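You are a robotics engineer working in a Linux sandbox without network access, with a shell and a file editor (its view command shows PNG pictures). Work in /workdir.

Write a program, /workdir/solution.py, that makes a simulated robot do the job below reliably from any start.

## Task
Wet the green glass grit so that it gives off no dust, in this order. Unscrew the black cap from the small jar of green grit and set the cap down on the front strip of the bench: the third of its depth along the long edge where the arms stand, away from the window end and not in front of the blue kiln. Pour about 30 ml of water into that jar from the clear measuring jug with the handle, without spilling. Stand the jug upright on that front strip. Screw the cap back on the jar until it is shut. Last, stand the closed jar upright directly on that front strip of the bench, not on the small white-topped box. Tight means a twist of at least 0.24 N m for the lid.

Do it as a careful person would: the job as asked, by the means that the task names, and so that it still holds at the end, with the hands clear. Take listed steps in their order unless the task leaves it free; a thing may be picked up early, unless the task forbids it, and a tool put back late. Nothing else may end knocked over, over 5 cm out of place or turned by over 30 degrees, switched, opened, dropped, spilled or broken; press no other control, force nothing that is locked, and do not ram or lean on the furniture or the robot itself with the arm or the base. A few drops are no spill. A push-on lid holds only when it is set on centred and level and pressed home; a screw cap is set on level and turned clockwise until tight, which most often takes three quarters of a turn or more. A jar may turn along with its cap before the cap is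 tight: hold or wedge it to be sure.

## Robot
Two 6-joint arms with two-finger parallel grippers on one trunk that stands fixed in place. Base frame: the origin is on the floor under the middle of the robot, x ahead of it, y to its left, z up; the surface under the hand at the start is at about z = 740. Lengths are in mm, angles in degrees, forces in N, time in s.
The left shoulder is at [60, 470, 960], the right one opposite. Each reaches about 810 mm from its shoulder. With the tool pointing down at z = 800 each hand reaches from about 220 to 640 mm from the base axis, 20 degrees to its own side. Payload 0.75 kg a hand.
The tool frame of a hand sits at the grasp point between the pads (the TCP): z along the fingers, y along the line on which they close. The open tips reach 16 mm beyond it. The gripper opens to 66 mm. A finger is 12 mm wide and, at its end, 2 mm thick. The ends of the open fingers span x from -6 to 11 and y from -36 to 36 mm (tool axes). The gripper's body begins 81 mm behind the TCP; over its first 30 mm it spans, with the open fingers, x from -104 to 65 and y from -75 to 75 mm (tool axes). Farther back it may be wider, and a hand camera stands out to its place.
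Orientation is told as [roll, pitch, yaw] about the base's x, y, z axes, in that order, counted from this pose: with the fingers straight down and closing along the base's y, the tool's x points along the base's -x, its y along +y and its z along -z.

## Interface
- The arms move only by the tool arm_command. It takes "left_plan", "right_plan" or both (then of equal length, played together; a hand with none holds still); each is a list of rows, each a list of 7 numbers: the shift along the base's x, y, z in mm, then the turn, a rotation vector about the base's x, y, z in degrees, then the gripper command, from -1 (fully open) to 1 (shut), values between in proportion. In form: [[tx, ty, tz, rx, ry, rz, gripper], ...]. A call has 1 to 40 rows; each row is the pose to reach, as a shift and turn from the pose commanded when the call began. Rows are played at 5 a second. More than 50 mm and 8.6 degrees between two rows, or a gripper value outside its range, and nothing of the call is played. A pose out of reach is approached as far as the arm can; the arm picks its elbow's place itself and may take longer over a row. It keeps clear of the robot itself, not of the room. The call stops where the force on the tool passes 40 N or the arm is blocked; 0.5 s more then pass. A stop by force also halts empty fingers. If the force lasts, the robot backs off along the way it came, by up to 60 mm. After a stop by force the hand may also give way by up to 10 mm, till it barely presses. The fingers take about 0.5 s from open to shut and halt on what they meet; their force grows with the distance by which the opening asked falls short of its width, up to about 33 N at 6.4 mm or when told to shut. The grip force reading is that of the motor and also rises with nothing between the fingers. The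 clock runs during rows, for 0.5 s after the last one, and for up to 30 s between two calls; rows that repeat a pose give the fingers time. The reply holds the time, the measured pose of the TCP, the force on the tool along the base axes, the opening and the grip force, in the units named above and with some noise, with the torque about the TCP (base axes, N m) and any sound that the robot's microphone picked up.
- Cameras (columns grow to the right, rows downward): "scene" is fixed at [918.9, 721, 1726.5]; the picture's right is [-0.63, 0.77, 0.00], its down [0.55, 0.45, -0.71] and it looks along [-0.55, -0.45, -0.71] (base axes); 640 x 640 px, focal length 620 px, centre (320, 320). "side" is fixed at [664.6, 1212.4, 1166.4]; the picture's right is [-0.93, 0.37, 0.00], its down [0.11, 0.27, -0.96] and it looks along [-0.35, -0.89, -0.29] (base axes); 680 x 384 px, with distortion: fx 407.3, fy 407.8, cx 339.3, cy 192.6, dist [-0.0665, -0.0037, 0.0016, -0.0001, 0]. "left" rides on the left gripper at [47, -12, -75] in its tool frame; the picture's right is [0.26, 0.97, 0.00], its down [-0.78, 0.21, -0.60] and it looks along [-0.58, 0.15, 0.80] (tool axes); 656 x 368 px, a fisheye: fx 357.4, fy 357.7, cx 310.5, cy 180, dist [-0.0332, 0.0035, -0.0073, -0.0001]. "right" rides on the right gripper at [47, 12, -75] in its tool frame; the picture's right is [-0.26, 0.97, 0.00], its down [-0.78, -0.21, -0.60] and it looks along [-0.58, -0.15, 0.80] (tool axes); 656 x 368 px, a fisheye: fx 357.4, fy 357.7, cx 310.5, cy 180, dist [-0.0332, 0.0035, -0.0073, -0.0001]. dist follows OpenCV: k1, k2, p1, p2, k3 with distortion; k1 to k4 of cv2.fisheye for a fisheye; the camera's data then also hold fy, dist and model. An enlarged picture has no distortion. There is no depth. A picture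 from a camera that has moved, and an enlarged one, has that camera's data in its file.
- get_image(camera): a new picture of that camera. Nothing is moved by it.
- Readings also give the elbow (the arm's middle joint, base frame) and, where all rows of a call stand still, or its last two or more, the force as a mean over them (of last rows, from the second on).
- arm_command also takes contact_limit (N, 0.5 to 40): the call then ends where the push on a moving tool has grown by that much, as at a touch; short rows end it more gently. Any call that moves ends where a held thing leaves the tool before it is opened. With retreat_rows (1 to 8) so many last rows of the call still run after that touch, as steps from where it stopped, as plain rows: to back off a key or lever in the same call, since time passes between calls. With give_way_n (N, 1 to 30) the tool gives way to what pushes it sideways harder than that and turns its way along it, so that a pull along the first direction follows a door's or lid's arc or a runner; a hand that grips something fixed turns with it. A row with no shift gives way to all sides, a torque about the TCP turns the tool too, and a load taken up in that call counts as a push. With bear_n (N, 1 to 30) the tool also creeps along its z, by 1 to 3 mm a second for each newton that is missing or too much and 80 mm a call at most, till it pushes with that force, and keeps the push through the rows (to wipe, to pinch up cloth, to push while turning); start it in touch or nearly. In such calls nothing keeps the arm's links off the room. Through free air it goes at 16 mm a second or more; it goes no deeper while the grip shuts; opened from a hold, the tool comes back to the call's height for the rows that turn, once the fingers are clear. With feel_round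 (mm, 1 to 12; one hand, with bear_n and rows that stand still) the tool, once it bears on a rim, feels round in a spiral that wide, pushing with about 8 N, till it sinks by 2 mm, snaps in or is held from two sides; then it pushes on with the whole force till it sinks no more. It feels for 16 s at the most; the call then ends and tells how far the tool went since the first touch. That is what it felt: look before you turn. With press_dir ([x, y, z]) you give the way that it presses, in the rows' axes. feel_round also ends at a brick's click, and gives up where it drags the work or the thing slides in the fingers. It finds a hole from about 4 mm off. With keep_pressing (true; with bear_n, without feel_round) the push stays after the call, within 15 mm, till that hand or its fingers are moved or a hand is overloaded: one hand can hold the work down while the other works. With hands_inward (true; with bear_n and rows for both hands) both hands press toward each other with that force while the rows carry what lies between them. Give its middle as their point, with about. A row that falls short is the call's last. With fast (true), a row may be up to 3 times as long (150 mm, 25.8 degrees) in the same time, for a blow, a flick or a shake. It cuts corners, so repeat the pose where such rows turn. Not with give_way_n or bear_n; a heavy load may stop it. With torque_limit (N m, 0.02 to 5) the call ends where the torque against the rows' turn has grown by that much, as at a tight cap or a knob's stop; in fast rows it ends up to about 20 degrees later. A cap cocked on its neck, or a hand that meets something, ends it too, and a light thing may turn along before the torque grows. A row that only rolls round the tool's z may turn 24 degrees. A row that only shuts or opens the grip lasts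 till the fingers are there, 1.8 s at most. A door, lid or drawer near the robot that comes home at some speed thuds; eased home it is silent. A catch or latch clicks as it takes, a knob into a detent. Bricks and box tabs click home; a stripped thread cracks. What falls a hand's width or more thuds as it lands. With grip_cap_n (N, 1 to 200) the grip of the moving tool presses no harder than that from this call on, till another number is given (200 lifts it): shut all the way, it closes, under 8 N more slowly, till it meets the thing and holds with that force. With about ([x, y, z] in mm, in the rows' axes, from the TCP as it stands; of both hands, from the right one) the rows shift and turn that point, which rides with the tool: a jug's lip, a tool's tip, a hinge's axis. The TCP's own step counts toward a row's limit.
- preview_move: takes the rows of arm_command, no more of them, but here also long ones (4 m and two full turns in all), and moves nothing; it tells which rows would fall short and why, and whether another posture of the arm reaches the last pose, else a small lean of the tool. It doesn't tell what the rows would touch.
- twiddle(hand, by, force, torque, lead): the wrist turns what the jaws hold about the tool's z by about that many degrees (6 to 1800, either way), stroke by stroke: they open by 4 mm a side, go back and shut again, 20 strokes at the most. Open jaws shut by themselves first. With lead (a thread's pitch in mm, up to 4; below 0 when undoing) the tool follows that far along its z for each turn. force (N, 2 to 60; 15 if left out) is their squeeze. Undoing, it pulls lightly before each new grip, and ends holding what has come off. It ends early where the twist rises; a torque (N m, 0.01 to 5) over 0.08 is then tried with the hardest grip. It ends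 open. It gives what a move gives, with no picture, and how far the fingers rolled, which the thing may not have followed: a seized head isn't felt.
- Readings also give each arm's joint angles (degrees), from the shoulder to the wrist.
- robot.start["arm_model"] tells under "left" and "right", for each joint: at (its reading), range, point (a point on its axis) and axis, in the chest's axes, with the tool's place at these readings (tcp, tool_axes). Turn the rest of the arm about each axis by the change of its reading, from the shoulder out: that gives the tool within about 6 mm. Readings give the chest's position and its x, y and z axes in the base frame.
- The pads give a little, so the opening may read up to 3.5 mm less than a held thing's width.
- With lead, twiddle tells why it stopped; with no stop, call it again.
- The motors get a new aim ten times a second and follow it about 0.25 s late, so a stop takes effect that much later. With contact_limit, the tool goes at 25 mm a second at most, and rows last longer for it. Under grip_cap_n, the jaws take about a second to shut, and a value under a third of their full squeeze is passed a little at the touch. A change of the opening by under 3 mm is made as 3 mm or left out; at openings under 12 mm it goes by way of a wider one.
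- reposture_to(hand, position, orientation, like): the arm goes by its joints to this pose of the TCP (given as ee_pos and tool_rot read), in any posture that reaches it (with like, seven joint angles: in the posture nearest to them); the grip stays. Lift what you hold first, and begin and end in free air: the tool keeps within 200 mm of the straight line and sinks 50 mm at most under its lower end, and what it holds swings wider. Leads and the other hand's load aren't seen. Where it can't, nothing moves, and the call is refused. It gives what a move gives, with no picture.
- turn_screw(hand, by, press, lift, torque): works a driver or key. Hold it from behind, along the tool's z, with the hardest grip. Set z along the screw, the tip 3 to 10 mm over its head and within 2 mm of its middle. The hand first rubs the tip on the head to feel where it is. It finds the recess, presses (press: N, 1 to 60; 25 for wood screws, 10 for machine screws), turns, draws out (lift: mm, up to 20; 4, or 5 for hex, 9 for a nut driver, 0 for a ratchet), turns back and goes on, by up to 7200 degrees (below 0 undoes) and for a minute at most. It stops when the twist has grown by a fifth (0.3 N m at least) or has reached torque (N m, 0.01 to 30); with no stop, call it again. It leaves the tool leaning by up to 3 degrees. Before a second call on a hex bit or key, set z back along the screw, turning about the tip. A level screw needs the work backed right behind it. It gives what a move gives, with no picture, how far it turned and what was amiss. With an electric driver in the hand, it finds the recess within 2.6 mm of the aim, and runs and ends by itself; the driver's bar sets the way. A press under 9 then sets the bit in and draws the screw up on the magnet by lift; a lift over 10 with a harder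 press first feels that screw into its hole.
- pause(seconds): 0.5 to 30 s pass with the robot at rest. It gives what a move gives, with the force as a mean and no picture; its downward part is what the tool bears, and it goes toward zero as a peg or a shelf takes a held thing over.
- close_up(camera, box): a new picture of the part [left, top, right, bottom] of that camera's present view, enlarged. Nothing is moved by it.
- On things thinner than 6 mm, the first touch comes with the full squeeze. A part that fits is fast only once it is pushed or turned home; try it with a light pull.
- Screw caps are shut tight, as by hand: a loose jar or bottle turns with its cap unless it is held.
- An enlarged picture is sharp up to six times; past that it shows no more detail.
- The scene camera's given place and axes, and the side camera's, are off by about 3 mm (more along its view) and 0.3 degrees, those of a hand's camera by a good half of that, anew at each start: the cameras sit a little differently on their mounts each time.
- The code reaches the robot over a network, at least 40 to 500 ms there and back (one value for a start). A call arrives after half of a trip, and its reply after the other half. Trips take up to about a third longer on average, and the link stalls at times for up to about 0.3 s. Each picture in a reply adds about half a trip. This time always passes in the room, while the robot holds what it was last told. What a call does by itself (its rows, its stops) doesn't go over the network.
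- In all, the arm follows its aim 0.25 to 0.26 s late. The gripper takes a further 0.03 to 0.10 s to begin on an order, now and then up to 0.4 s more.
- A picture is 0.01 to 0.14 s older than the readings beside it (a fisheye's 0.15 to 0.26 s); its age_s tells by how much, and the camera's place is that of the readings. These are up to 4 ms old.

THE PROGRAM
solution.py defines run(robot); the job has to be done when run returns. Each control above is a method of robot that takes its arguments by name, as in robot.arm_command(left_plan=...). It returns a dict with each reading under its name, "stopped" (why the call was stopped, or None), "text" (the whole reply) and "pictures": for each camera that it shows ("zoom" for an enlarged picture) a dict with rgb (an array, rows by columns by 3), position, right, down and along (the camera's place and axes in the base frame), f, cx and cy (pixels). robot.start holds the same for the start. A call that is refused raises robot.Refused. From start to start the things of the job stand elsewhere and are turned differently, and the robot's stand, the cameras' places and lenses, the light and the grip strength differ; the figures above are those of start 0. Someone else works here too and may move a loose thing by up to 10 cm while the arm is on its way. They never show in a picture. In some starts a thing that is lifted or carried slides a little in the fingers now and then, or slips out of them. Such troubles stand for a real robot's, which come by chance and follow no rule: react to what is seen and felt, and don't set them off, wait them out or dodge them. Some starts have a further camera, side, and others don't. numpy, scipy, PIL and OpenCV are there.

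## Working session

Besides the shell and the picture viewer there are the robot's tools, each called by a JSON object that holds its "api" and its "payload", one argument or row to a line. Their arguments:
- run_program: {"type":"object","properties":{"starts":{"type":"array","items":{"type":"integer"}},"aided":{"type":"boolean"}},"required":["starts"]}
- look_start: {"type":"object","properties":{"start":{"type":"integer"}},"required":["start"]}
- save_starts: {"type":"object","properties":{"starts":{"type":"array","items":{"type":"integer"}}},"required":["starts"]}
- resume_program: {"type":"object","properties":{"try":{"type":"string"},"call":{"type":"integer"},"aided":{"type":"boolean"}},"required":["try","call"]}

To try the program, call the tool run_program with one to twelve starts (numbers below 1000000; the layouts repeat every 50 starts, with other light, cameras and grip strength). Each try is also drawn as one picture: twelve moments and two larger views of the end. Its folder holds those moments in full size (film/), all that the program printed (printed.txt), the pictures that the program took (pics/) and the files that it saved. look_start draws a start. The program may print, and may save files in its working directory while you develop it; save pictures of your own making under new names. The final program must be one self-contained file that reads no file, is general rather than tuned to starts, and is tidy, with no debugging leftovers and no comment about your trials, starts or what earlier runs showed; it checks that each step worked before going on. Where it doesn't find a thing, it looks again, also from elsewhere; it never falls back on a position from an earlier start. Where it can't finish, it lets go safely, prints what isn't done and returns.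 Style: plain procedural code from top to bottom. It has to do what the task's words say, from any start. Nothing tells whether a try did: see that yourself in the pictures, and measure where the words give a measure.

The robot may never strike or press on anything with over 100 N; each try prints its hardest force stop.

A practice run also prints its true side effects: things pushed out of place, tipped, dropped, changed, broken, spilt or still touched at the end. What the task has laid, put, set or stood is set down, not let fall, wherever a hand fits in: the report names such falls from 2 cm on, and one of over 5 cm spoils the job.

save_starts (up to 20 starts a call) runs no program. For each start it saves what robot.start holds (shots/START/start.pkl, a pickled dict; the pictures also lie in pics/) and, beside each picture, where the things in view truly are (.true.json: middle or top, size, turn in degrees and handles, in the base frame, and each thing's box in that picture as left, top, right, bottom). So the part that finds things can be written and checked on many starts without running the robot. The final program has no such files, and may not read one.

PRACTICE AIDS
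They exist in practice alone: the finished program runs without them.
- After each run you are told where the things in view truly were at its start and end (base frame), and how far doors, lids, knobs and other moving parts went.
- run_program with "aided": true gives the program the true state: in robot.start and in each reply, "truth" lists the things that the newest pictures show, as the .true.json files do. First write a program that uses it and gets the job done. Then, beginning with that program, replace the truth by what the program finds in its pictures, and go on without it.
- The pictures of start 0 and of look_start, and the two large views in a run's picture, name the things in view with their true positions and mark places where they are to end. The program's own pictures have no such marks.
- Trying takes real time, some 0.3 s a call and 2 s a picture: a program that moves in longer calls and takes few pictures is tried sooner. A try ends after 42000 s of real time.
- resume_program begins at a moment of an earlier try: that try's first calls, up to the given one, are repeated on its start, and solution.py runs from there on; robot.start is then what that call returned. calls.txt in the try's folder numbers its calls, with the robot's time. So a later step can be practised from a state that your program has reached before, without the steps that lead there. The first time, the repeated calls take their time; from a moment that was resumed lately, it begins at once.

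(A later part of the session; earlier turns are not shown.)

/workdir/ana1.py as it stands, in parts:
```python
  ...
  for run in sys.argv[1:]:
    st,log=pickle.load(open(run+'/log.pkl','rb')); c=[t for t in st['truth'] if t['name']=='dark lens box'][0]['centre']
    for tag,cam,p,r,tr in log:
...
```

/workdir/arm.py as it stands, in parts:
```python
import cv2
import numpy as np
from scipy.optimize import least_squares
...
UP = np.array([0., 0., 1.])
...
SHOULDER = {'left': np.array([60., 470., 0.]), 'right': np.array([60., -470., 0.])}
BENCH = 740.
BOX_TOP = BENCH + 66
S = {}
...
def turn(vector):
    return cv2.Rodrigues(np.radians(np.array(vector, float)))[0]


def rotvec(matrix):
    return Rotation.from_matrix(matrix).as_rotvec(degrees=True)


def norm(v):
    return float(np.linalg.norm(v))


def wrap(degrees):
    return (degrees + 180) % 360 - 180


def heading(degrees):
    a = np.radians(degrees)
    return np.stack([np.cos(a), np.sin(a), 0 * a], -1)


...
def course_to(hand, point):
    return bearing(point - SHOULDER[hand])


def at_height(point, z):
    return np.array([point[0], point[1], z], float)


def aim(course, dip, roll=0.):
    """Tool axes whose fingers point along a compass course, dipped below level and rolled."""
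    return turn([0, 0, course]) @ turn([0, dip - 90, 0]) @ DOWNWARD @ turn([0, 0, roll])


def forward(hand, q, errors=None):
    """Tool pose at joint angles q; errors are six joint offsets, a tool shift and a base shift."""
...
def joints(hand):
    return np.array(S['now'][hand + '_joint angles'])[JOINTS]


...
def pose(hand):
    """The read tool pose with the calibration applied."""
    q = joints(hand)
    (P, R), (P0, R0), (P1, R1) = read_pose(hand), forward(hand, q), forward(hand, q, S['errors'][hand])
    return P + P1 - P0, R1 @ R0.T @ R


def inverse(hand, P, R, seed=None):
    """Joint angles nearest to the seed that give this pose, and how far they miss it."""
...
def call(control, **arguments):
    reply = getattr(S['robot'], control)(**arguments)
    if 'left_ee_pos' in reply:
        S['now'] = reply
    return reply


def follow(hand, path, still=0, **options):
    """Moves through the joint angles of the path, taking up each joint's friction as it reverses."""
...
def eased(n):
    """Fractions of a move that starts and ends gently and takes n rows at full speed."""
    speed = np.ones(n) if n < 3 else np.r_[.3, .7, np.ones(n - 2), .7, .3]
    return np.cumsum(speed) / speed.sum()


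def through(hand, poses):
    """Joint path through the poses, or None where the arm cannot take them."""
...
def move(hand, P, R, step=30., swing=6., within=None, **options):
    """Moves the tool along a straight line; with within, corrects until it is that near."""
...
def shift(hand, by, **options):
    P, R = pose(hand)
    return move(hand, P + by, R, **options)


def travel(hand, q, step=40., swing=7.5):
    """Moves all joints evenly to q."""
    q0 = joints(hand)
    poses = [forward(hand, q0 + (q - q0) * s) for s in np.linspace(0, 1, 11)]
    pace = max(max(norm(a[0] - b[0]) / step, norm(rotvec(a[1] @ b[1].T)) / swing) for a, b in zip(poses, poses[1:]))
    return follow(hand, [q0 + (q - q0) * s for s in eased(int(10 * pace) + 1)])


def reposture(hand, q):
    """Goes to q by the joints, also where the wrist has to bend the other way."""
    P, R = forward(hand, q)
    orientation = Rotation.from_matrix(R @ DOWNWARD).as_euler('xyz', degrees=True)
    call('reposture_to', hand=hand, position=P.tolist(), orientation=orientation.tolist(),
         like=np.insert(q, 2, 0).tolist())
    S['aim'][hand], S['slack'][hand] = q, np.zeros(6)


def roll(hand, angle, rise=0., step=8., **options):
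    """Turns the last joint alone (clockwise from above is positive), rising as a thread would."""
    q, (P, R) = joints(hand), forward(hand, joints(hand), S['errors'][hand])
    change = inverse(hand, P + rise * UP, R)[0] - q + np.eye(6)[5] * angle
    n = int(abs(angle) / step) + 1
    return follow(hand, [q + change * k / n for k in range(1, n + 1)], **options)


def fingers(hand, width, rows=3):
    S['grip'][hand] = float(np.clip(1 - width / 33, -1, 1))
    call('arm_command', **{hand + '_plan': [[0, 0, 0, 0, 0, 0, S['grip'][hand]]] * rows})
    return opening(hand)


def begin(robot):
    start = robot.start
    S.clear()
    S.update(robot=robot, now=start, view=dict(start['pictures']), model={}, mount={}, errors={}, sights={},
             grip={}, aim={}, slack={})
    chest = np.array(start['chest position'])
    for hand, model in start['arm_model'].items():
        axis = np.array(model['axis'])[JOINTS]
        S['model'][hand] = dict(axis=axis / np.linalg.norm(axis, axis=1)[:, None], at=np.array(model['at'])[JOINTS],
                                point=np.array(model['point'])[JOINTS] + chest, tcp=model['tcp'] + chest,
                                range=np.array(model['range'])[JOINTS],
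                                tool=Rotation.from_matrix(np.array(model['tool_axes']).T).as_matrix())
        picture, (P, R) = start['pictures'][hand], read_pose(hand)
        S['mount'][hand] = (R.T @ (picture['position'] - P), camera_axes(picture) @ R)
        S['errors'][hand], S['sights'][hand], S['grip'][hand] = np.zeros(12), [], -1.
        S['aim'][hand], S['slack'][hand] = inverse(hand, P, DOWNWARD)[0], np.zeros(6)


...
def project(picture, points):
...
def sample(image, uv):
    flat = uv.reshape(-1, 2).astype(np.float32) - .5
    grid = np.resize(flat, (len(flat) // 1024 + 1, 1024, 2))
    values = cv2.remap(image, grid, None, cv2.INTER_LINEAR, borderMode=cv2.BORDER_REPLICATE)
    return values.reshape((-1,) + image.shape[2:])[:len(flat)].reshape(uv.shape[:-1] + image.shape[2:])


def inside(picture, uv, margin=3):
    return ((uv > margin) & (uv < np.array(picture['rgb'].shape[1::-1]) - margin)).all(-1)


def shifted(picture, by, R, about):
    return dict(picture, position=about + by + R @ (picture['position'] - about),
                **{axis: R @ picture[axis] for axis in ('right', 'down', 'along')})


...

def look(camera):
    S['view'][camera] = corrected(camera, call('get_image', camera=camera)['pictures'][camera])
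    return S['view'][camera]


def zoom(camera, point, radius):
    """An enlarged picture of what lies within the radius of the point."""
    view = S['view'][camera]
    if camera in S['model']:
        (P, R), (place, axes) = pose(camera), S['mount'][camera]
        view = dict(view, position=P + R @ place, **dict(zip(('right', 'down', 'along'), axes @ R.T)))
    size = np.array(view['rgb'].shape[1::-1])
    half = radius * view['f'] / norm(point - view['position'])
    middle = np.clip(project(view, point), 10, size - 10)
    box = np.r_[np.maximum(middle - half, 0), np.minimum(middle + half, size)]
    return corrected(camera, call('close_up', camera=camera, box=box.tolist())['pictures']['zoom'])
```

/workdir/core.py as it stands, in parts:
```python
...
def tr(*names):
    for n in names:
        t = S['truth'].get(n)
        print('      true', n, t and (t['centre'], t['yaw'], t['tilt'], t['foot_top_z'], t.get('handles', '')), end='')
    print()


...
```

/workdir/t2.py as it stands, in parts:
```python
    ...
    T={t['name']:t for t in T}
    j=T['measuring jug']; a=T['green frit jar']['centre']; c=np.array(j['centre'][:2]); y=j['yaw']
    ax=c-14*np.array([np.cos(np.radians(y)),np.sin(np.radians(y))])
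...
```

View /workdir/view/a.png

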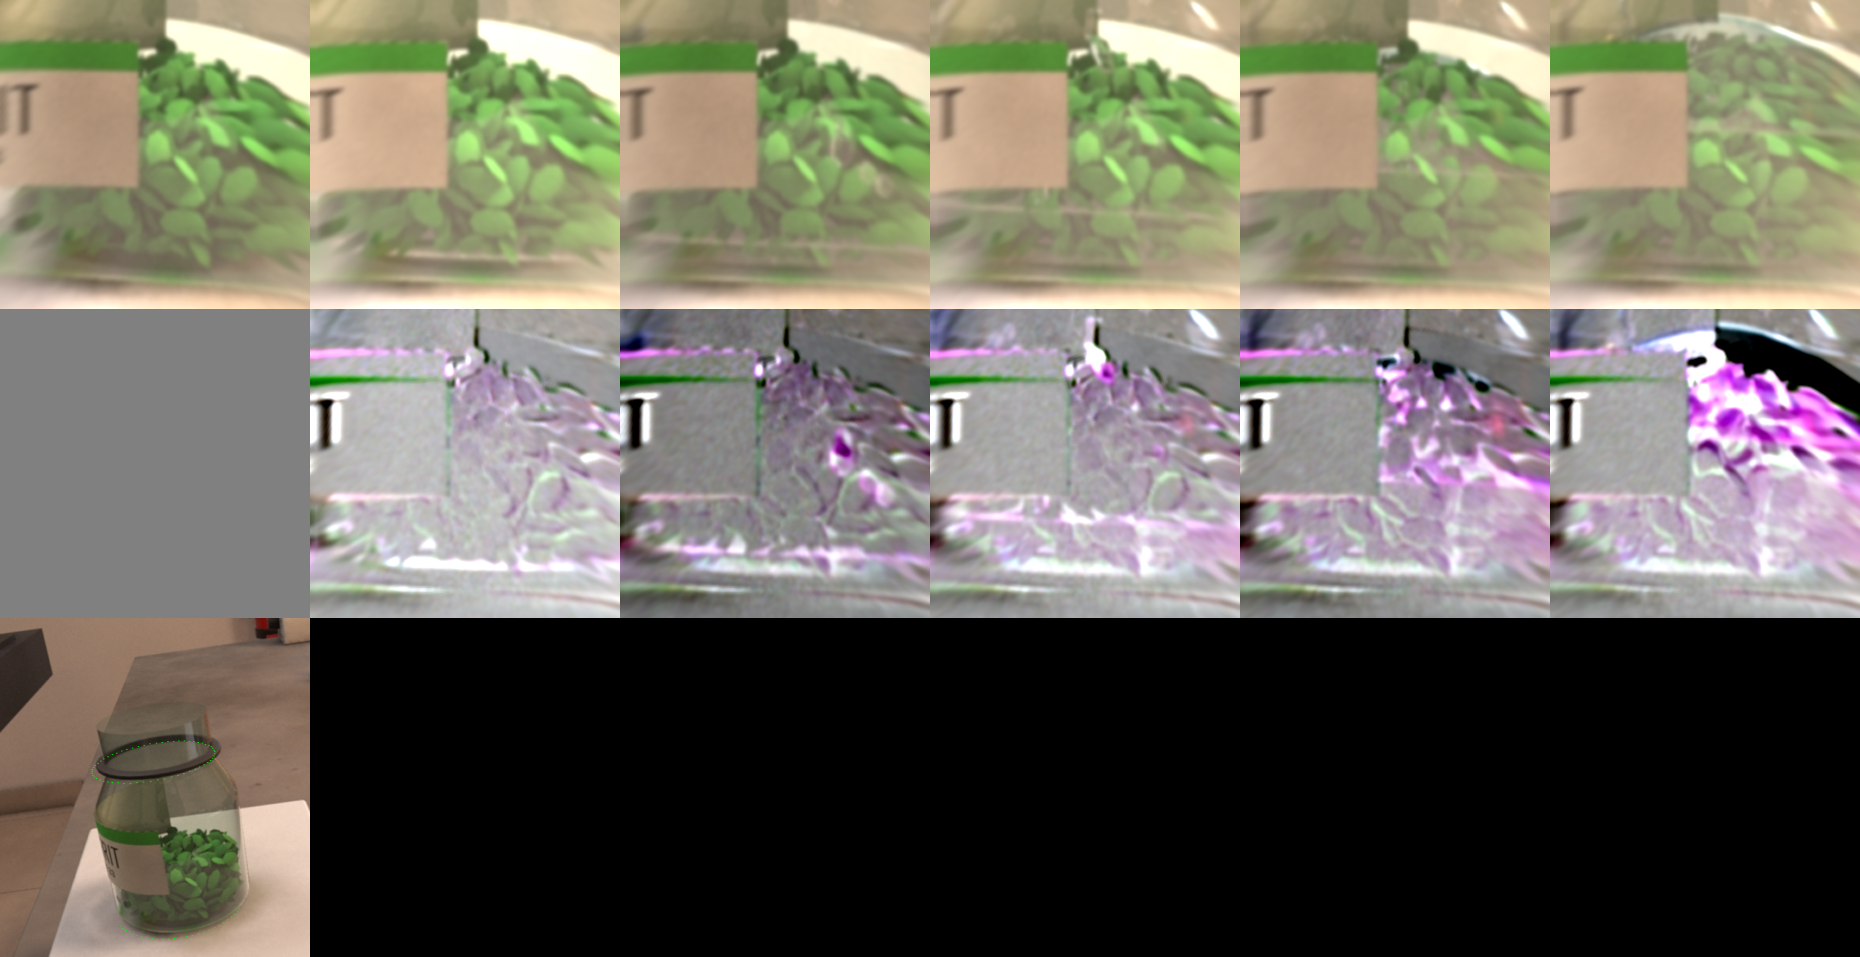

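```bash
cd /workdir && python3 - <<'EOF'
s=open('arm.py').read()
s=s.replace("import cv2\n","import time\n\nimport cv2\n",1)
s=s.replace("""    if 'left_ee_pos' in reply:
        S['now'] = reply
    return reply
""","""    if 'left_ee_pos' in reply:
        S['now'] = reply
    S['moved'] |= {hand for hand in SHOULDER if hand + '_plan' in arguments or arguments.get('hand') == hand}
    return reply
""")
s=s.replace("grip={}, aim={}, slack={})","grip={}, aim={}, slack={}, moved=set())")
s=s.replace('''def look(camera):
''','''def settle(camera):
    """A picture is older than its readings, so a hand that has just moved has to stand for a moment."""
    if camera in S['moved']:
        time.sleep(.4)
        S['moved'].clear()


def look(camera):
    settle(camera)
''')
s=s.replace('''    view = S['view'][camera]
    if camera in S['model']:
        (P, R), (place''','''    settle(camera)
    view = S['view'][camera]
    if camera in S['model']:
        (P, R), (place''')
open('arm.py','w').write(s)
EOF
cat > see.py <<'EOF'
from arm import *


def box_outline(box):
    """Points along the edges of the box's white top, and the outward direction at each."""
    t = np.linspace(-.92, .92, 24)
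    points = [[55 * s, 85 * a, 0] for s in (1, -1) for a in t] + [[55 * a, 85 * s, 0] for s in (1, -1) for a in t]
    outward = np.repeat([[1., 0, 0], [-1, 0, 0], [0, 1, 0], [0, -1, 0]], len(t), 0)
    R = turn([0, 0, box[2]])
    return np.array(points) @ R.T + at_height(box, BOX_TOP), outward @ R.T


def fit_box(picture, camera, x, prior):
    """Refines x until camera(x) shows the box's top where the picture does; None if too little of it is seen."""
    points, outward = box_outline(S['box'])
    white = picture['rgb'].min(2).astype(np.float32)
    for reach in (14, 7, 3, 2):
        view = camera(x)
        uv = project(view, points)
        along = project(view, points + np.cross(UP, outward)) - uv
        n = along[:, ::-1] * [1, -1] / (np.linalg.norm(along, axis=1)[:, None] + 1e-9)
        n *= np.sign(((project(view, points + outward) - uv) * n).sum(1))[:, None]
        s = np.arange(-reach, reach + .01, .25)
        far, near, past, beyond = (sample(white, uv[:, None] + n[:, None] * (s + d)[:, None]) for d in (-3, -.8, .8, 2.5))
        level = np.percentile(sample(white, project(view, points - 6 * outward)), 80)
        drop = (near - past) * (far > .72 * level) * (beyond < .93 * far)
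        edge = uv + n * s[drop.argmax(1)][:, None]
        good = (drop.max(1) > .06 * level) & inside(picture, edge)

        def miss(x):
            return ((project(camera(x), points) - edge) * n).sum(1)[good]
        x = least_squares(lambda x: np.r_[miss(x), prior * x], x, loss='cauchy', f_scale=reach / 4).x
    good[good] = abs(miss(x)) < .8
    print('   box', np.round(x, 1), good.reshape(4, -1).sum(1))  # dev
    return x if good.reshape(4, -1).sum(1).min() >= 7 and good.sum() >= 50 else None


def sight_box(hand):
    """Measures the hand's true pose from the box in its picture and refits the arm's calibration."""
    picture, tcp = look(hand), pose(hand)[0]
    spread = 4 if S['sights'][hand] else 12
    points, outward = box_outline(S['box'])
    soft = cv2.GaussianBlur(picture['rgb'].min(2).astype(np.float32), (0, 0), 2)
    offsets = np.arange(-spread, spread + .1, .75) * picture['f'] / 57.3
    shifts = np.stack(np.meshgrid(offsets, offsets), -1).reshape(-1, 1, 2)
    best, seen = -np.inf, None
    for angle in np.arange(-spread, spread + .1, 2.):
        view = shifted(picture, 0, turn(angle * picture['along']), picture['position'])
        score = np.minimum(sample(soft, project(view, points - 5 * outward) + shifts)
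                           - sample(soft, project(view, points + 5 * outward) + shifts), 80).mean(1)
        if score.max() > best:
            best, seen = score.max(), project(view, points) + shifts[score.argmax()]

    def camera(x):
        return shifted(picture, x[:3], turn(x[3:]), tcp)
    prior = np.repeat([.02, .03], 3)
    x = least_squares(lambda x: np.r_[(project(camera(x), points) - seen).ravel() * .05, 3 * prior * x], np.zeros(6)).x
    x = fit_box(picture, camera, x, prior)
    if x is None or norm(x[:3]) > (14 if S['sights'][hand] else 45):
        return False
    P, R = forward(hand, joints(hand), S['errors'][hand])
    S['sights'][hand] = S['sights'][hand][-5:] + [(joints(hand), P + x[:3], turn(x[3:]) @ R)]

    def miss(errors):
        terms = []
        for q, P, R in S['sights'][hand]:
            p, r = forward(hand, q, errors)
            terms.append(np.r_[(p - P) / 2, rotvec(r @ R.T) / .4])
        return np.concatenate(terms[:-1] + [4 * terms[-1], errors / [.7, .7, .7, 3, 2, 5, 4, 4, 4, 6, 6, 4]])
    S['errors'][hand] = least_squares(miss, S['errors'][hand]).x
    return True
EOF
cat > devt.py <<'EOF'
"""dev only: logging wrappers"""
import sys, pickle, traceback, numpy as np
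import arm
from arm import S
LOG=[]
def install(*mods):
    raw_call, raw_look, raw_zoom = arm.call, arm.look, arm.zoom
    def call(control, **a):
        r=raw_call(control, **a); S['calls']=S.get('calls',0)+1
        if 'truth' in r:
            jars=[t for t in r['truth'] if t['name']=='lid']
            T={t['name']:t for t in r['truth'] if t['name']!='lid'}
            for t in jars:
                if t['centre'][0]<S.get('jarx',600)+200: T['lid']=t
            S['truth']=T
        if control not in ('get_image','close_up'):
            h='left' if 'left_plan' in a or a.get('hand')=='left' else 'right'
            f=sys._getframe(1); names=[]
            while f and len(names)<3:
                if f.f_code.co_name not in ('follow','call'): names.append(f.f_code.co_name)
                f=f.f_back
            p,R=arm.pose(h)
            print('%3d %5.1f %s %-22s'%(S['calls'],r['t'],h[0],'<'.join(names[:2])),np.round(p,1),'q',arm.joints(h),'F',r[h+'_wrist_force'],r[h+'_wrist_torque'],'o',r[h+'_opening'])
            extra=[l for l in r['text'].split('\n') if not l.startswith(('left_','right_','chest','t:')) and 'joints allow' not in l and 'stops so far' not in l]
            if extra: print('   >>',extra)
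            watch()
        return r
    def keep(cam,p):
        LOG.append(dict(tag=sys._getframe(2).f_code.co_name,camera=cam,call=S['calls'],picture=p,truth=S.get('truth'),errors=dict(S['errors']),box=S.get('box'),
            now={k:v for k,v in S['now'].items() if k not in('pictures','truth')},poses={h:arm.pose(h) for h in('left','right')})); watch()
    def look(c): p=raw_look(c); keep(c,p); return p
    def zoom(c,*a): p=raw_zoom(c,*a); keep(c+'_zoom',p); return p
    for m in (arm,)+mods: m.call,m.look,m.zoom=call,look,zoom
LAST={}
def watch():
    o=''
    for n in ('green frit jar','lid','measuring jug','dark lens box'):
        t=S.get('truth',{}).get(n)
        if not t: continue
        v=[*t['centre'],t['yaw'],t['tilt']]
        if n not in LAST or np.abs(np.array(v)-LAST[n]).max()>1.5:
            LAST[n]=v; o+='  %s %s'%(n.split()[-1],[int(x) for x in v])
    if o: print('         true'+o)
def dev(body):
    np.set_printoptions(precision=1,suppress=True,linewidth=250)
    out,sys.stdout=sys.stdout,open('out.txt','w')
    st=S['robot'].start
    if 'truth' in st and 'truth' not in S:
        S['truth']={t['name']:t for t in st['truth'] if t['name']!='lid'}; S['jarx']=S['truth']['green frit jar']['centre'][0]
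    try: body()
    except Exception:
        traceback.print_exc(file=sys.stdout); traceback.print_exc(file=out,limit=-2)
    sys.stdout.flush(); sys.stdout=out
    pickle.dump(LOG,open('log.pkl','wb'))
    pickle.dump({k:v for k,v in S.items() if k!='robot'},open('state.pkl','wb'))
def checkpoint(name):
    print('CHECKPOINT',name,S['calls'])
    pickle.dump({k:v for k,v in S.items() if k!='robot'},open('cp_%s.pkl'%name,'wb'))
def restore(robot,run,name):
    S.update(pickle.load(open('/workdir/runs/%s/cp_%s.pkl'%(run,name),'rb')),robot=robot)
    if 'left_ee_pos' in robot.start: S['now']=robot.start
def offline(run,name=None):
    np.set_printoptions(precision=1,suppress=True,linewidth=250)
    S.update(pickle.load(open('/workdir/runs/%s/%s.pkl'%(run,'cp_'+name if name else 'state'),'rb')))
    return pickle.load(open('/workdir/runs/%s/log.pkl'%run,'rb'))
EOF
cat > job0.py <<'EOF'
from see import *
from devt import checkpoint
LIP=np.array([-71,0,144.3])
def true(name):
    if name not in S['truth']: look('scene')
    return S['truth'][name]
def find_jar(hand):
    look(hand); t=true('green frit jar'); S['jar']=at_height(t['centre'],t['foot_top_z'][0]); zoom(hand,S['jar']+45*UP,70); return S['jar']
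def find_jug(hand):
    look(hand); t=true('measuring jug'); a=at_height(t['centre'],BENCH)-14*heading(t['yaw']); zoom(hand,a+80*UP,150); return a,t['yaw']
def find_cap(hand):
    look(hand); t=true('lid'); c=at_height(t['centre'],t['foot_top_z'][0]); zoom(hand,c+7*UP,50); return c
def hover(hand,point,back,z,spin=0.):
    c=course_to(hand,point)
    q,m=inverse(hand,at_height(point,z)-back*heading(c),aim(c,90,spin),np.array([joints(hand)[0],10,90,0,70,spin]))
    travel(hand,q)
def set_down(hand,P,R):
    move(hand,P+22*UP,R)
    for _ in range(3):
        if not move(hand,P-3*UP,R,step=4,contact_limit=8) or pose(hand)[0][2]<P[2]+3: break
def survey():
    S['box']=np.r_[true('dark lens box')['centre'][:2],0]; box=at_height(S['box'],BOX_TOP)
    look('scene'); zoom('scene',box,150)
    hover('right',box,120,1056); sight_box('right'); find_jar('right')
    hover('left',box,240,1080); sight_box('left')
    x=box[0]+55; S['spot']=np.array([x,max(box[1]+265,470-np.sqrt(490**2-(x-60)**2)),BENCH])
    S['park']=np.array([box[0]+10,box[1]-165,BENCH])
def ready_jug():
    axis,yaw=find_jug('left')
    for _ in range(3):
        hover('left',axis,130,1070); axis,yaw=find_jug('left')
        want=course_to('left',S['spot'])+102
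        if norm(axis-S['spot'])<25 and abs(wrap(yaw-want))<10: S['jug']=axis,yaw; return
        options=[]
        for side in (50,90,130,-50,-90,-130):
          for swing in (wrap(want-yaw),wrap(want-yaw)-360*np.sign(wrap(want-yaw))):
            for flip in (90,-90):
                A=axis+58*heading(yaw+side)+128*UP; B=S['spot']+58*heading(want+side)+128*UP
                spin=wrap(course_to('left',A)-(yaw+side+flip)); end=spin-swing+course_to('left',B)-course_to('left',A)
                far=max(norm((p-SHOULDER['left'])[:2]) for p in (A,B))
                options.append((max(abs(spin),abs(end),140)+3*max(far,520)+.3*abs(swing)+.1*abs(spin),A,B,spin,end,swing))
        _,A,B,spin,end,swing=min(options,key=lambda o:o[0]); print(A,B,spin,end,swing)
        R=aim(course_to('left',A),90,spin)
        fingers('left',44,1)
        hover('left',A,0,A[2]+80,spin); look('left'); look('scene')
        move('left',A+40*UP,R,within=3); move('left',A,R,step=15)
        fingers('left',0,5); look('left')
        move('left',A+22*UP,R,step=10); look('left'); look('scene')
        centre=S['spot']+150*UP; arm_=B-S['spot']; R2=turn([0,0,swing])@R
        n=int(max(norm(S['spot']-axis)/25,1)); poses=[(A+22*UP+(S['spot']-axis)*s,turn([0,0,0])@R) for s in eased(n)]
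        a=A-axis
        poses+=[(S['spot']+turn([0,0,swing*s])@a+22*UP,turn([0,0,swing*s])@R) for s in eased(int(abs(swing)/7)+1)]
        follow('left',through('left',poses)); look('left'); look('scene')
        set_down('left',B,R2); fingers('left',44)
        shift('left',90*UP); fingers('left',66,1); axis=S['spot']
def jar_pose(jar,back,up):
    R=aim(course_to('left',jar)+11,22,180)
    return jar+38*UP-(3+back)*R[:,2]+up*UP,R
def hold_jar():
    q,m=inverse('left',*jar_pose(S['jar'],90,120),np.array([66,25,90,70,-22,115.]))
    if joints('left')[4]>0: reposture('left',q)
    else: travel('left',q)
    fingers('left',66,1)
    sight_box('left'); jar=find_jar('left')
    move('left',*jar_pose(jar,75,15)); jar=find_jar('left')
    move('left',*jar_pose(jar,45,0),within=2.5)
    move('left',*jar_pose(jar,0,0),step=12,within=2.5)
    fingers('left',0,5); look('left')
def let_go_jar():
    fingers('left',66); R=pose('left')[1]
    shift('left',-70*R[:,2]+10*UP,step=20); shift('left',-20*R[:,2]+130*UP)
def take_cap(cap,spin):
    hover('right',cap,0,cap[2]+100,spin); cap=find_cap('right')
    R=aim(course_to('right',cap),90,spin)
    move('right',cap+50*UP,R,within=2); cap=find_cap('right')
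    move('right',cap+18*UP,R,step=10,within=2)
    fingers('right',0,5); look('right')
def open_jar():
    cap=find_cap('right'); take_cap(cap,160); look('left')
    roll('right',-16,step=2);  roll('right',-304,rise=3.5); look('left')
    shift('right',12*UP,step=4); look('left'); shift('right',35*UP); look('left'); look('right')
    spin=joints('right')[5]; P=S['park']+18*UP
    hover('right',P,0,925,spin); set_down('right',P,aim(course_to('right',P),90,spin))
    fingers('right',66); shift('right',80*UP); S['cap']=find_cap('right')
def watch_pose():
    jar=S['jar']; R=aim(115,50); q,m=inverse('right',jar+105*UP-150*heading(115),R,np.array([15,15,105,40,60,-105.])); print(q,m)
    shift('right',110*UP); travel('right',q); sight_box('right'); find_jar('right')
def handle_pose(back,up):
    axis,yaw=S['jug']; R=aim(yaw-90,6)
    return axis+95*heading(yaw)+98*UP+(4-back)*R[:,2]+up*UP,R
def take_jug():
    fingers('left',36,1)
    travel('left',inverse('left',*handle_pose(60,130),np.array([30,5,150,5,-65,0.]))[0])
    move('left',*handle_pose(55,0),within=2.5); look('left'); look('right'); zoom('right',S['jug'][0]+70*UP,130)
    t=true('measuring jug'); S['jug']=at_height(t['centre'],BENCH)-14*heading(t['yaw']),t['yaw']
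    move('left',*handle_pose(0,0),step=12,within=2.5); fingers('left',0,5); look('left')
    P,R=pose('left'); axis,yaw=S['jug']; S['hold']=R.T@(axis-P),R.T@turn([0,0,yaw])@turn([0,-2.5,0])
    S['stand']=P,R
    shift('left',25*UP,step=8); look('left'); look('right')
def pour_pose(tilt,height,behind=9):
    psi=course_to('left',S['jar'])+107; J=turn([0,0,psi])@turn([0,-tilt,0]); p,r=S['hold']
    R=J@r.T; return S['jar']+(73+height)*UP+behind*heading(psi)-J@LIP-R@p,R
def bring_jug():
    shift('left',130*UP)
    travel('left',inverse('left',*pour_pose(0,170),np.array([48,35,85,5,-25,0.]))[0],step=30)
    follow('left',through('left',[pour_pose(50*s,170-130*s) for s in eased(14)]))
    look('right'); zoom('right',S['jar']+130*UP,130); look('left')
    follow('left',through('left',[pour_pose(50+10*s,40-28*s) for s in eased(7)]))
    look('right'); zoom('right',S['jar']+130*UP,130); look('scene')
def pour():
    zoom('right',S['jar']+45*UP,65)
    for tilt in np.arange(61,69.1,.5):
        move('left',*pour_pose(tilt,9)); zoom('right',S['jar']+45*UP,65)
    move('left',*pour_pose(60,12),step=8,swing=2); zoom('right',S['jar']+45*UP,65)
def return_jug():
    follow('left',through('left',[pour_pose(60-60*s,12+158*min(1,s*1.15)) for s in eased(16)]))
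    P,R=S['stand']; R=turn(2.5*R[:,2])@R
    travel('left',inverse('left',P+130*UP,R,np.array([30,5,140,5,-55,0.]))[0],step=30)
    set_down('left',P,R); fingers('left',36); look('left'); look('scene'); zoom('scene',S['jug'][0]+70*UP,120)
    shift('left',-60*R[:,2],step=15); shift('left',150*UP); look('right')
def close_jar():
    take_cap(S['cap'],-165); shift('right',170*UP); look('right')
    jar=S['jar']; hover('right',jar,0,960,-165); jar=find_jar('right'); R=aim(course_to('right',jar),90,-165)
    move('right',jar+105*UP,R,within=1.5); look('left'); look('right')
    checkpoint('over')
    move('right',jar+83*UP,R,step=3); look('left')
    for k in range(11):
        roll('right',30,rise=-.3,step=6); look('left')
    checkpoint('turned')
def body():
    survey(); look('scene'); zoom('scene',S['spot']+70*UP,200); ready_jug(); look('scene'); zoom('scene',S['jug'][0]+70*UP,120); checkpoint('ready')
    hold_jar(); open_jar(); let_go_jar(); checkpoint('open')
    watch_pose(); take_jug(); checkpoint('jug'); bring_jug(); checkpoint('brought'); pour(); return_jug(); checkpoint('poured')
    shift('right',60*UP); hover('right',S['cap'],0,930,-165); hold_jar(); close_jar()
EOF
cat > solution.py <<'EOF'
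import sys; sys.path.insert(0,'/workdir')
import arm, see, job0, devt
def run(robot):
    arm.begin(robot); devt.install(see,job0); devt.dev(job0.body)
EOF
```

```text
(no output)
```

{"api": "run_program", "payload": {
  "starts": [0],
  "aided": true
}}

```text
start 0: the program ran to its end; ended at 254 s after 227 calls; force stops 0; side effects: frit jar green is still touched; frit jar green/cap is still touched; picture: runs/016_start0/film.png
truly, at the start (base frame, mm): green frit jar middle [380.0, -100.0, 842.0], turned -90.0 degrees; lid middle [380.0, -100.0, 876.0], turned -90.0 degrees; bench front strip top [400.0, 200.0, 740.0], turned -90.0 degrees; measuring jug middle [354.0, 216.0, 812.0], turned -63.0 degrees; dark lens box middle [380.0, -100.0, 773.0], turned -90.0 degrees; ultraviolet lamp slider middle [555.0, 21.0, 769.0], slid to -0.0 (shut 0.0, open 8.0); ultraviolet hand lamp middle [555.0, 23.0, 754.0], turned -90.0 degrees
truly, at the end (base frame, mm): green frit jar middle [385.0, -97.0, 842.0], turned -93.0 degrees; lid middle [386.0, -91.0, 884.0], turned -89.0 degrees; bench front strip top [400.0, 200.0, 740.0], turned -90.0 degrees; measuring jug middle [434.0, 177.0, 812.0], turned 57.0 degrees; dark lens box middle [381.0, -100.0, 772.0], turned -90.0 degrees; ultraviolet lamp slider middle [555.0, 21.0, 769.0], slid to -0.0 (shut 0.0, open 8.0); ultraviolet hand lamp middle [555.0, 23.0, 754.0], turned -90.0 degrees; lid middle [635.0, -95.0, 810.0], turned -90.0 degrees; coral frit jar middle [635.0, -95.0, 776.0], turned -90.0 degrees; quench jar middle [625.0, -180.0, 790.0], turned -90.0 degrees; lid middle [650.0, -30.0, 810.0], turned -90.0 degrees; cobalt frit jar middle [650.0, -30.0, 776.0], turned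 -90.0 degrees; scrap glass tin middle [600.0, -285.0, 770.0], turned -90.0 degrees; frit dish middle [685.0, 55.0, 753.0], turned -90.0 degrees; lighter button middle [555.0, 287.0, 761.0], slid to -0.0 (shut 0.0, open 6.0); tweezer arm middle [612.0, 253.0, 748.0], turned to -0.0 degrees (shut 0.0, open 5.0)
truly, parts that move: ultraviolet lamp slider slides from 0 (shut) to 8 (open) mm: -0 at the start, -0 to -0 on the way, -0 at the end; lighter button slides from 0 (shut) to 6 (open) mm: -0 at the start, -0 to -0 on the way, -0 at the end; tweezer arm turns from 0 (shut) to 5 (open) degrees: -0 at the start, -0 to -0 on the way, -0 at the end; kiln rod flap turns from 0 (shut) to 120 (open) degrees: -0 at the start, -0 to -0 on the way, -0 at the end; kiln door turns from 0 (shut) to 92 (open) degrees: 0 at the start, 0 to 0 on the way, 0 at the end
```

```bash
cd /workdir && cut -c1-200 runs/016_start0/out.txt | head -120
```

```text
         true  jar [380, -100, 842, -90, 0]  lid [380, -100, 876, -90, 0]  jug [354, 216, 812, -63, 0]  box [380, -100, 773, -90, 0]
  3   2.8 r travel<hover           [ 301.1 -190.9 1054.3] q [48.9  2.1 88.6  0.5 89.8  0. ] F [9.7, 11.3, 4.7] [-0.4, 0.18, -0.03] o 66.1
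   box [-4.8  2.3  2.   1.4  0.1 -5.4] [16 21 21 24]
  7   6.8 l travel<hover           [ 263.1  107.6 1079.2] q [60.5 11.5 71.4  0.5 97.3  0.2] F [9.3, -17.6, 7.6] [0.07, -0.05, 0.03] o 66.1
   box [-3.4 -4.8 -0.1 -1.4 -0.8  1.6] [16 24 24 17]
 13  10.5 l travel<hover           [ 243.7  314.8 1074.6] q [ 39.5 -22.1 109.3  -0.2  93.7  -2.8] F [8.7, -7.9, 7.1] [0.25, 0.29, 0.02] o 66.1
[399.3 254.8 868. ] [383.4 191.4 868. ] 30.61759657121192 -103.61901672552253 125.87739260664313
 16  12.3 l fingers<ready_jug      [ 243.9  315.9 1073.9] q [ 39.3 -22.3 109.6  -0.3  93.5  -2.8] F [6.7, -3.5, 2.2] [-0.2, -0.07, -0.05] o 44.1
 17  14.6 l travel<hover           [393.8 257.4 936.8] q [ 31.8  12.6  97.5   0.4  73.  -32.7] F [-13.1, 7.1, -1.6] [0.24, 0.27, 0.0] o 44.1
 20  16.2 l move<ready_jug         [400.5 253.6 909.8] q [ 31.9  14.8  99.8  -0.1  66.9 -32.9] F [2.9, -1.3, 5.9] [0.1, 0.31, -0.03] o 44.1
 21  18.1 l move<ready_jug         [399.9 254.3 867.6] q [ 31.8  18.5 103.3   0.3  59.9 -32.8] F [0.8, -1.3, 4.3] [0.15, 0.1, 0.01] o 44.1
 22  19.9 l fingers<ready_jug      [399.8 253.9 867.4] q [ 31.7  18.5 103.3   0.6  59.8 -33. ] F [4.4, -4.9, 9.2] [0.18, 0.59, -0.04] o 3.8
         true  jug [352, 221, 812, -68, 0]
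 24  22.2 l move<ready_jug         [397.4 257.1 885.9] q [ 31.9  16.6 102.3  -0.3  63.5 -32.4] F [-0.5, 1.3, -12.4] [-0.18, -0.43, 0.02] o 3.5
         true  jug [353, 226, 827, -67, 4]
 27  29.0 l ready_jug<body         [385.2 189.8 891.2] q [ 40.5  20.   95.8  -0.7  65.3 101.8] F [-1.3, 2.8, -2.6] [-0.02, 0.17, 0.0] o 3.5
         true  jug [436, 176, 833, 58, 3]
 30  30.6 l move<set_down          [384.  191.5 890.4] q [ 40.2  20.   96.   -0.1  65.5 101.7] F [6.9, -6.7, -2.0] [-0.15, -0.19, 0.0] o 3.5
         true  jug [434, 178, 831, 59, 4]
 31  33.1 l move<set_down          [382.4 192.8 872.2] q [ 40.1  21.3  97.7   0.1  62.7 101.6] F [-7.7, 6.3, -4.3] [-0.32, -0.41, -0.05] o 3.8
   >> ["stopped in row 8 (left hand): the force on the tool changed by as much as was asked; the commanded pose now lies on the row's line, as far along as the tool got"]
         true  jug [433, 178, 814, 58, 3]
 32  34.5 l move<set_down          [382.4 192.7 872.4] q [ 40.1  21.3  97.6   0.1  62.8 101.3] F [-8.3, 6.7, -2.9] [-0.25, -0.46, 0.02] o 3.8
   >> ["stopped in row 2 (left hand): the force on the tool changed by as much as was asked; the commanded pose now lies on the row's line, as far along as the tool got"]
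 33  35.9 l move<set_down          [383.4 190.5 871.7] q [ 40.3  21.5  97.6   0.   62.1 101.7] F [-2.2, 1.8, -2.2] [-0.39, -0.5, 0.0] o 3.8
   >> ["stopped in row 2 (left hand): the force on the tool changed by as much as was asked; the commanded pose now lies on the row's line, as far along as the tool got"]
         true  jug [435, 176, 814, 58, 2]
 34  37.3 l fingers<ready_jug      [382.6 191.  871.6] q [ 40.3  21.5  97.6   0.1  62.4 101.7] F [1.0, -1.2, -0.7] [0.07, -0.04, -0.02] o 43.8
         true  jug [432, 177, 812, 58, 0]
 35  39.1 l move<shift             [383.3 190.5 967.1] q [ 40.3  14.9  88.1   0.1  78.1 101.3] F [0.3, 1.0, -8.5] [-0.2, -0.3, 0.01] o 43.8
 36  40.6 l fingers<ready_jug      [383.4 191.  967.8] q [ 40.3  14.9  88.   -0.1  78.2 101.3] F [-5.4, 5.1, -3.4] [-0.29, -0.19, 0.02] o 65.8
 37  44.4 l travel<hover           [ 335.   244.3 1070.9] q [38.3 -0.1 88.1  0.6 93.4 -2.2] F [4.0, -3.5, -4.6] [-0.28, -0.27, 0.06] o 65.8
CHECKPOINT ready 41
 42  48.6 l reposture<hold_jar     [325.2 -34.5 996.5] q [ 67.7  15.8 106.7  62.1 -17.7 124.6] F [2.7, -1.1, 4.6] [0.04, 0.27, -0.23] o 65.8
 43  49.5 l fingers<hold_jar       [325.1 -34.3 996.1] q [ 67.7  15.8 106.8  62.1 -17.8 124.7] F [1.9, -1.6, 6.2] [0.09, 0.32, -0.27] o 65.8
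   box [-1.2  0.6  0.5  0.5 -0.5  0.6] [16 21 24 24]
 47  52.4 l move<hold_jar          [331.6 -40.9 874.9] q [ 67.   32.2 107.7  34.2 -28.  154.6] F [-5.2, 12.1, 6.5] [0.19, 0.35, -0.11] o 65.8
 50  54.3 l move<hold_jar          [349.8 -65.1 859.2] q [ 65.6  38.2 100.5  30.3 -27.3 157.9] F [-7.7, 12.1, 5.7] [0.01, 0.04, 0.07] o 65.8
 51  55.1 l move<hold_jar          [352.2 -66.2 861.7] q [ 65.7  38.4 100.1  31.  -28.1 157.2] F [-3.7, 11.3, 4.2] [0.22, 0.27, -0.16] o 65.8
 52  57.0 l move<hold_jar          [376.  -98.6 845.1] q [ 64.7  45.8  88.4  33.9 -24.  153. ] F [-8.5, 15.3, 4.5] [-0.24, -0.28, 0.12] o 65.8
 53  58.8 l fingers<hold_jar       [377.  -99.4 844.6] q [ 64.5  45.8  88.1  33.6 -23.3 153.1] F [-7.5, 10.0, 5.4] [-0.27, -0.25, 0.15] o 49.7
 57  65.0 r travel<hover           [380.  -99.6 956.3] q [ 49.1  28.8  69.   -1.1  83.9 154.6] F [-11.6, -14.8, -2.6] [0.05, 0.08, 0.01] o 66.1
 60  66.8 r move<take_cap          [ 379.3 -100.4  920. ] q [ 49.   29.3  75.2  -1.   76.3 154.6] F [1.5, 2.5, 5.4] [-0.37, 0.15, -0.03] o 66.1
         true  lid [381, -102, 876, -91, 0]
 63  69.5 r move<take_cap          [ 381.  -103.8  888.3] q [ 48.6  31.3  78.2  -1.   71.8 154.3] F [1.9, 2.5, 4.5] [-0.31, 0.29, -0.05] o 66.1
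 64  70.4 r move<take_cap          [ 381.3 -102.7  885.7] q [ 48.6  31.5  78.3  -0.8  71.3 154. ] F [-3.4, -5.5, 3.3] [-0.41, 0.22, 0.0] o 66.1
 65  72.2 r fingers<take_cap       [ 380.7 -101.   885.4] q [ 48.8  31.5  78.3  -0.8  71.  154.2] F [0.4, -0.4, 6.7] [-0.33, 0.42, 0.01] o 42.3
         true  jar [382, -101, 843, -90, 0]
 68  75.4 r roll<open_jar          [ 381.1 -100.7  885.5] q [ 48.7  31.6  78.1  -0.7  71.2 139.8] F [-6.7, -7.6, 3.9] [0.11, -0.01, -0.42] o 42.3
         true  lid [382, -101, 876, -76, 0]
 69  80.5 r roll<open_jar          [ 378.2 -100.9  888.1] q [ 49.   32.1  76.9  -0.7  72.7 -32.7] F [-5.1, -3.7, -4.0] [0.39, -0.22, -0.15] o 42.3
         true  jar [379, -103, 843, -91, 1]  lid [380, -103, 878, 97, 1]
 70  84.5 r roll<open_jar          [ 380.6 -100.4  889.1] q [  49.1   31.5   77.6   -1.2   71.9 -165.2] F [7.0, 8.5, -2.4] [-0.03, 0.03, -0.03] o 42.3
         true  jar [382, -101, 843, -90, 1]  lid [383, -101, 880, -130, 1]
 72  86.6 r move<shift             [ 380.9 -102.2  896.9] q [  48.9   31.1   76.8   -1.2   73.5 -165.7] F [-0.1, 1.6, -8.7] [0.3, -0.33, -0.01] o 42.3
         true  lid [383, -102, 887, -130, 2]
 74  87.8 r move<shift             [ 381.6 -103.5  933.9] q [  48.8   29.    73.1   -1.1   79.3 -165.9] F [-0.2, 1.0, -7.7] [0.27, -0.3, -0.03] o 42.3
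         true  lid [384, -104, 924, -130, 1]
 77  90.6 r travel<hover           [ 391.1 -263.1  929.2] q [  32.4   10.5  102.5   -1.7   67.1 -169.7] F [13.1, 8.8, -0.3] [-0.28, 0.29, 0.0] o 42.3
         true  lid [393, -263, 920, -142, 1]
 78  92.7 r move<set_down          [ 390.2 -264.   780.1] q [  32.2   27.   110.9   -1.6   43.  -169.9] F [2.9, 1.0, 5.3] [-0.2, 0.36, -0.03] o 42.3
         true  lid [391, -264, 770, -142, 1]
 79  95.2 r move<set_down          [ 388.5 -264.9  757.9] q [  32.2   30.2  111.    -1.6   40.4 -170.4] F [7.0, 3.9, -0.2] [0.1, -0.09, 0.04] o 42.3
   >> ["stopped in row 9 (right hand): the force on the tool changed by as much as was asked; the commanded pose now lies on the row's line, as far along as the tool got"]
         true  lid [390, -265, 748, -142, 2]
 80  96.6 r fingers<open_jar       [ 389.8 -269.5  758.5] q [  31.8   30.1  111.    -2.4   40.8 -169.7] F [4.8, -2.3, 0.2] [0.23, -0.18, -0.06] o 65.5
         true  lid [390, -265, 746, -142, 0]
 81  98.3 r move<shift             [ 386.6 -263.2  843.2] q [  32.6   18.8  109.1   -1.4   53.5 -170.1] F [0.0, -1.8, -9.4] [0.15, -0.38, 0.07] o 66.1
 84 100.5 l fingers<let_go_jar     [379.5 -99.5 844.7] q [ 64.3  46.   87.7  33.9 -23.1 152.7] F [-0.1, -0.2, -0.3] [-0.09, -0.07, 0.08] o 65.5
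 85 102.3 l move<shift             [335.1 -53.8 888.9] q [ 67.   32.4 105.3  33.4 -28.2 155.5] F [8.3, -13.5, -8.2] [0.26, 0.23, -0.22] o 65.5
 86 104.7 l move<shift             [ 325.2  -36.9 1025.3] q [ 67.5  13.7 104.3  71.5 -15.7 114.7] F [-0.1, -3.1, -5.1] [-0.06, -0.16, 0.35] o 65.5
CHECKPOINT open 86
[  15.2   27.1   90.2   39.9   76.2 -120.2] 2.5689386633971433e-13
 87 106.6 r move<shift             [ 390.  -260.7  952.3] q [  32.7    9.7   98.8   -1.5   72.7 -170.2] F [0.5, 1.0, -8.0] [0.28, -0.31, -0.06] o 66.1
 88 110.3 r travel<watch_pose      [ 443.  -236.5  910.4] q [  15.6   27.4   89.3   38.5   76.9 -118.6] F [-14.3, -1.8, 0.5] [-0.15, -0.33, -0.11] o 66.1
   box [ 1.2 -1.5 -1.6  0.3  0.3  0.1] [24 19 12 24]
 92 112.3 l fingers<take_jug       [ 325.2  -37.6 1029.3] q [ 67.5  13.5 104.1  70.9 -15.6 115.1] F [3.0, -4.9, -4.7] [0.06, 0.08, -0.21] o 35.7
 93 118.0 l travel<take_jug        [437.  258.  985.9] q [ 27.2   2.1 143.4  -4.9 -47.4  13.8] F [10.4, -7.5, -6.3] [0.14, 0.38, 0.09] o 35.7
 94 119.2 l travel<take_jug        [425.4 273.1 980.1] q [ 23.5   1.2 146.9 -11.7 -50.7   5.4] F [10.7, -6.5, -6.2] [0.16, 0.35, 0.09] o 35.7
 95 121.3 l move<take_jug          [427.1 275.3 840.5] q [ 23.8  36.6 143.8  -7.7 -81.9  -2. ] F [-5.3, 2.8, 11.0] [0.19, 0.34, -0.08] o 35.7
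 96 122.2 l move<take_jug          [430.5 273.1 840.8] q [ 23.5  36.8 142.9  -8.7 -81.5  -1.4] F [-8.4, 1.6, 2.6] [-0.13, -0.31, 0.1] o 35.7
 97 123.0 l move<take_jug          [432.9 272.5 847.3] q [ 23.8  36.  142.8  -8.  -81.5  -1.2] F [-3.7, 3.8, -9.2] [0.18, 0.27, -0.08] o 35.7
 98 123.8 l move<take_jug          [431.9 273.2 843. ] q [ 23.3  36.8 142.7  -9.  -82.   -1.3] F [-5.9, 0.8, 10.0] [0.18, 0.36, 0.11] o 35.7
102 126.9 l move<take_jug          [477.9 243.5 833.7] q [ 25.1  39.7 131.4  -7.5 -73.3  -0.1] F [-8.6, 5.6, 8.1] [-0.15, -0.33, -0.09] o 35.7
103 127.7 l move<take_jug          [479.6 241.8 838.3] q [ 25.7  39.  131.2  -6.1 -72.8  -0.6] F [5.1, -0.8, -13.4] [-0.21, -0.29, -0.06] o 35.7
104 129.5 l fingers<take_jug       [479.6 240.7 840.8] q [ 25.9  38.6 131.3  -6.  -72.4   0.2] F [4.7, -1.7, -5.5] [-0.43, -0.1, -0.09] o 5.6
106 132.0 l move<shift             [479.2 241.  859.6] q [ 25.9  34.  132.6  -6.2 -68.5  -1. ] F [7.6, -2.6, -17.6] [-0.01, -0.53, -0.07] o 5.6
         true  jug [432, 178, 828, 58, 3]
CHECKPOINT jug 108
109 134.8 l move<shift             [478.1 243.  988.4] q [ 25.4   7.6 134.1  -9.3 -43.5   2.8] F [-0.6, 0.6, -15.1] [0.01, -0.46, 0.02] o 5.6
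         true  jug [430, 181, 956, 57, 4]
110 137.7 l travel<bring_jug       [509.3  23.5 991.4] q [ 45.   29.1  97.3   3.6 -28.7  -1.4] F [-12.9, 14.0, -0.2] [-0.07, -0.51, -0.06] o 5.6
         true  jug [449, -31, 965, 47, 0]
111 141.6 l bring_jug<body         [ 494.1    5.9 1016.7] q [ 50.2  28.   95.6  22.2 -30.1 -65.9] F [-8.4, 11.2, 1.8] [0.26, 0.29, -0.09] o 5.6
         true  jug [466, -14, 938, 47, 48]
115 145.0 l bring_jug<body         [ 478.9   -8.5 1011.9] q [ 53.1  29.1  95.5  26.4 -32.8 -79.7] F [-8.8, 14.3, 0.8] [0.26, 0.25, -0.19] o 5.6
         true  jug [461, -17, 928, 47, 59]
CHECKPOINT brought 118
120 146.6 l move<pour              [ 476.6  -10.7 1012.2] q [ 53.3  29.2  95.4  26.2 -33.1 -81. ] F [2.8, -0.9, 0.1] [-0.11, 0.02, 0.04] o 5.6
         true  jug [460, -17, 928, 46, 61]
122 147.7 l move<pour              [ 476.7  -10.5 1010.3] q [ 53.3  29.2  95.4  26.6 -32.8 -81.5] F [2.3, -3.0, -7.5] [-0.04, -0.09, 0.05] o 5.6
         true  jug [460, -17, 926, 46, 61]
124 148.7 l move<pour              [ 473.4  -13.  1011.5] q [ 53.9  29.1  95.4  27.7 -32.6 -83.1] F [0.5, 0.8, -12.2] [0.05, 0.01, -0.1] o 5.6
         true  jug [457, -18, 927, 45, 61]
126 149.8 l move<pour              [ 474.7  -12.1 1016.6] q [ 53.8  28.9  95.2  27.7 -33.1 -83.4] F [-0.4, -1.4, -11.6] [0.18, 0.34, -0.12] o 5.6
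         true  jug [460, -18, 932, 47, 62]
128 151.0 l move<pour              [ 474.2  -13.4 1017.3] q [ 53.8  28.8  95.1  27.1 -32.8 -83.7] F [-0.1, 0.2, -12.6] [-0.03, -0.03, 0.08] o 5.6
130 152.1 l move<pour              [ 474.4  -13.2 1018.7] q [ 53.9  28.8  94.9  28.2 -32.8 -84.8] F [-0.7, 1.9, -11.0] [0.12, 0.08, -0.14] o 5.6
         true  jug [460, -18, 934, 47, 63]
132 153.2 l move<pour              [ 473.8  -13.9 1021.2] q [ 54.1  28.8  94.8  28.1 -33.4 -85.4] F [4.4, -4.7, -7.4] [0.14, 0.39, -0.1] o 5.6
         true  jug [461, -19, 936, 48, 63]
134 154.3 l move<pour              [ 472.6  -15.4 1019.9] q [ 54.3  28.7  94.6  29.1 -32.5 -87.1] F [-2.3, 2.3, -9.6] [-0.24, -0.26, 0.24] o 5.6
         true  jug [459, -19, 935, 46, 64]
136 155.3 l move<pour              [ 472.2  -16.5 1020.9] q [ 54.3  28.7  94.5  28.9 -32.6 -86.8] F [4.4, -6.0, -7.2] [0.27, 0.25, -0.19] o 5.6
138 156.3 l move<pour              [ 470.7  -17.1 1022.4] q [ 54.6  28.7  94.6  29.2 -33.  -88.1] F [7.2, -9.1, -7.3] [0.0, -0.06, -0.07] o 5.6
         true  jug [459, -20, 937, 47, 65]
140 157.4 l move<pour              [ 468.8  -18.1 1021.3] q [ 54.9  28.6  94.6  30.3 -32.8 -89.7] F [6.4, -8.9, -10.3] [-0.24, -0.35, 0.13] o 5.6
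         true  jug [457, -19, 936, 46, 66]
142 158.4 l move<pour              [ 467.9  -19.  1021.7] q [ 54.9  28.6  94.6  29.7 -32.7 -89.4] F [3.0, -6.1, -11.9] [-0.27, -0.22, 0.21] o 5.6
144 159.5 l move<pour              [ 468.7  -18.1 1021.6] q [ 54.9  28.6  94.6  30.5 -32.7 -90.6] F [2.4, -1.3, -11.3] [0.22, 0.24, -0.27] o 5.6
```

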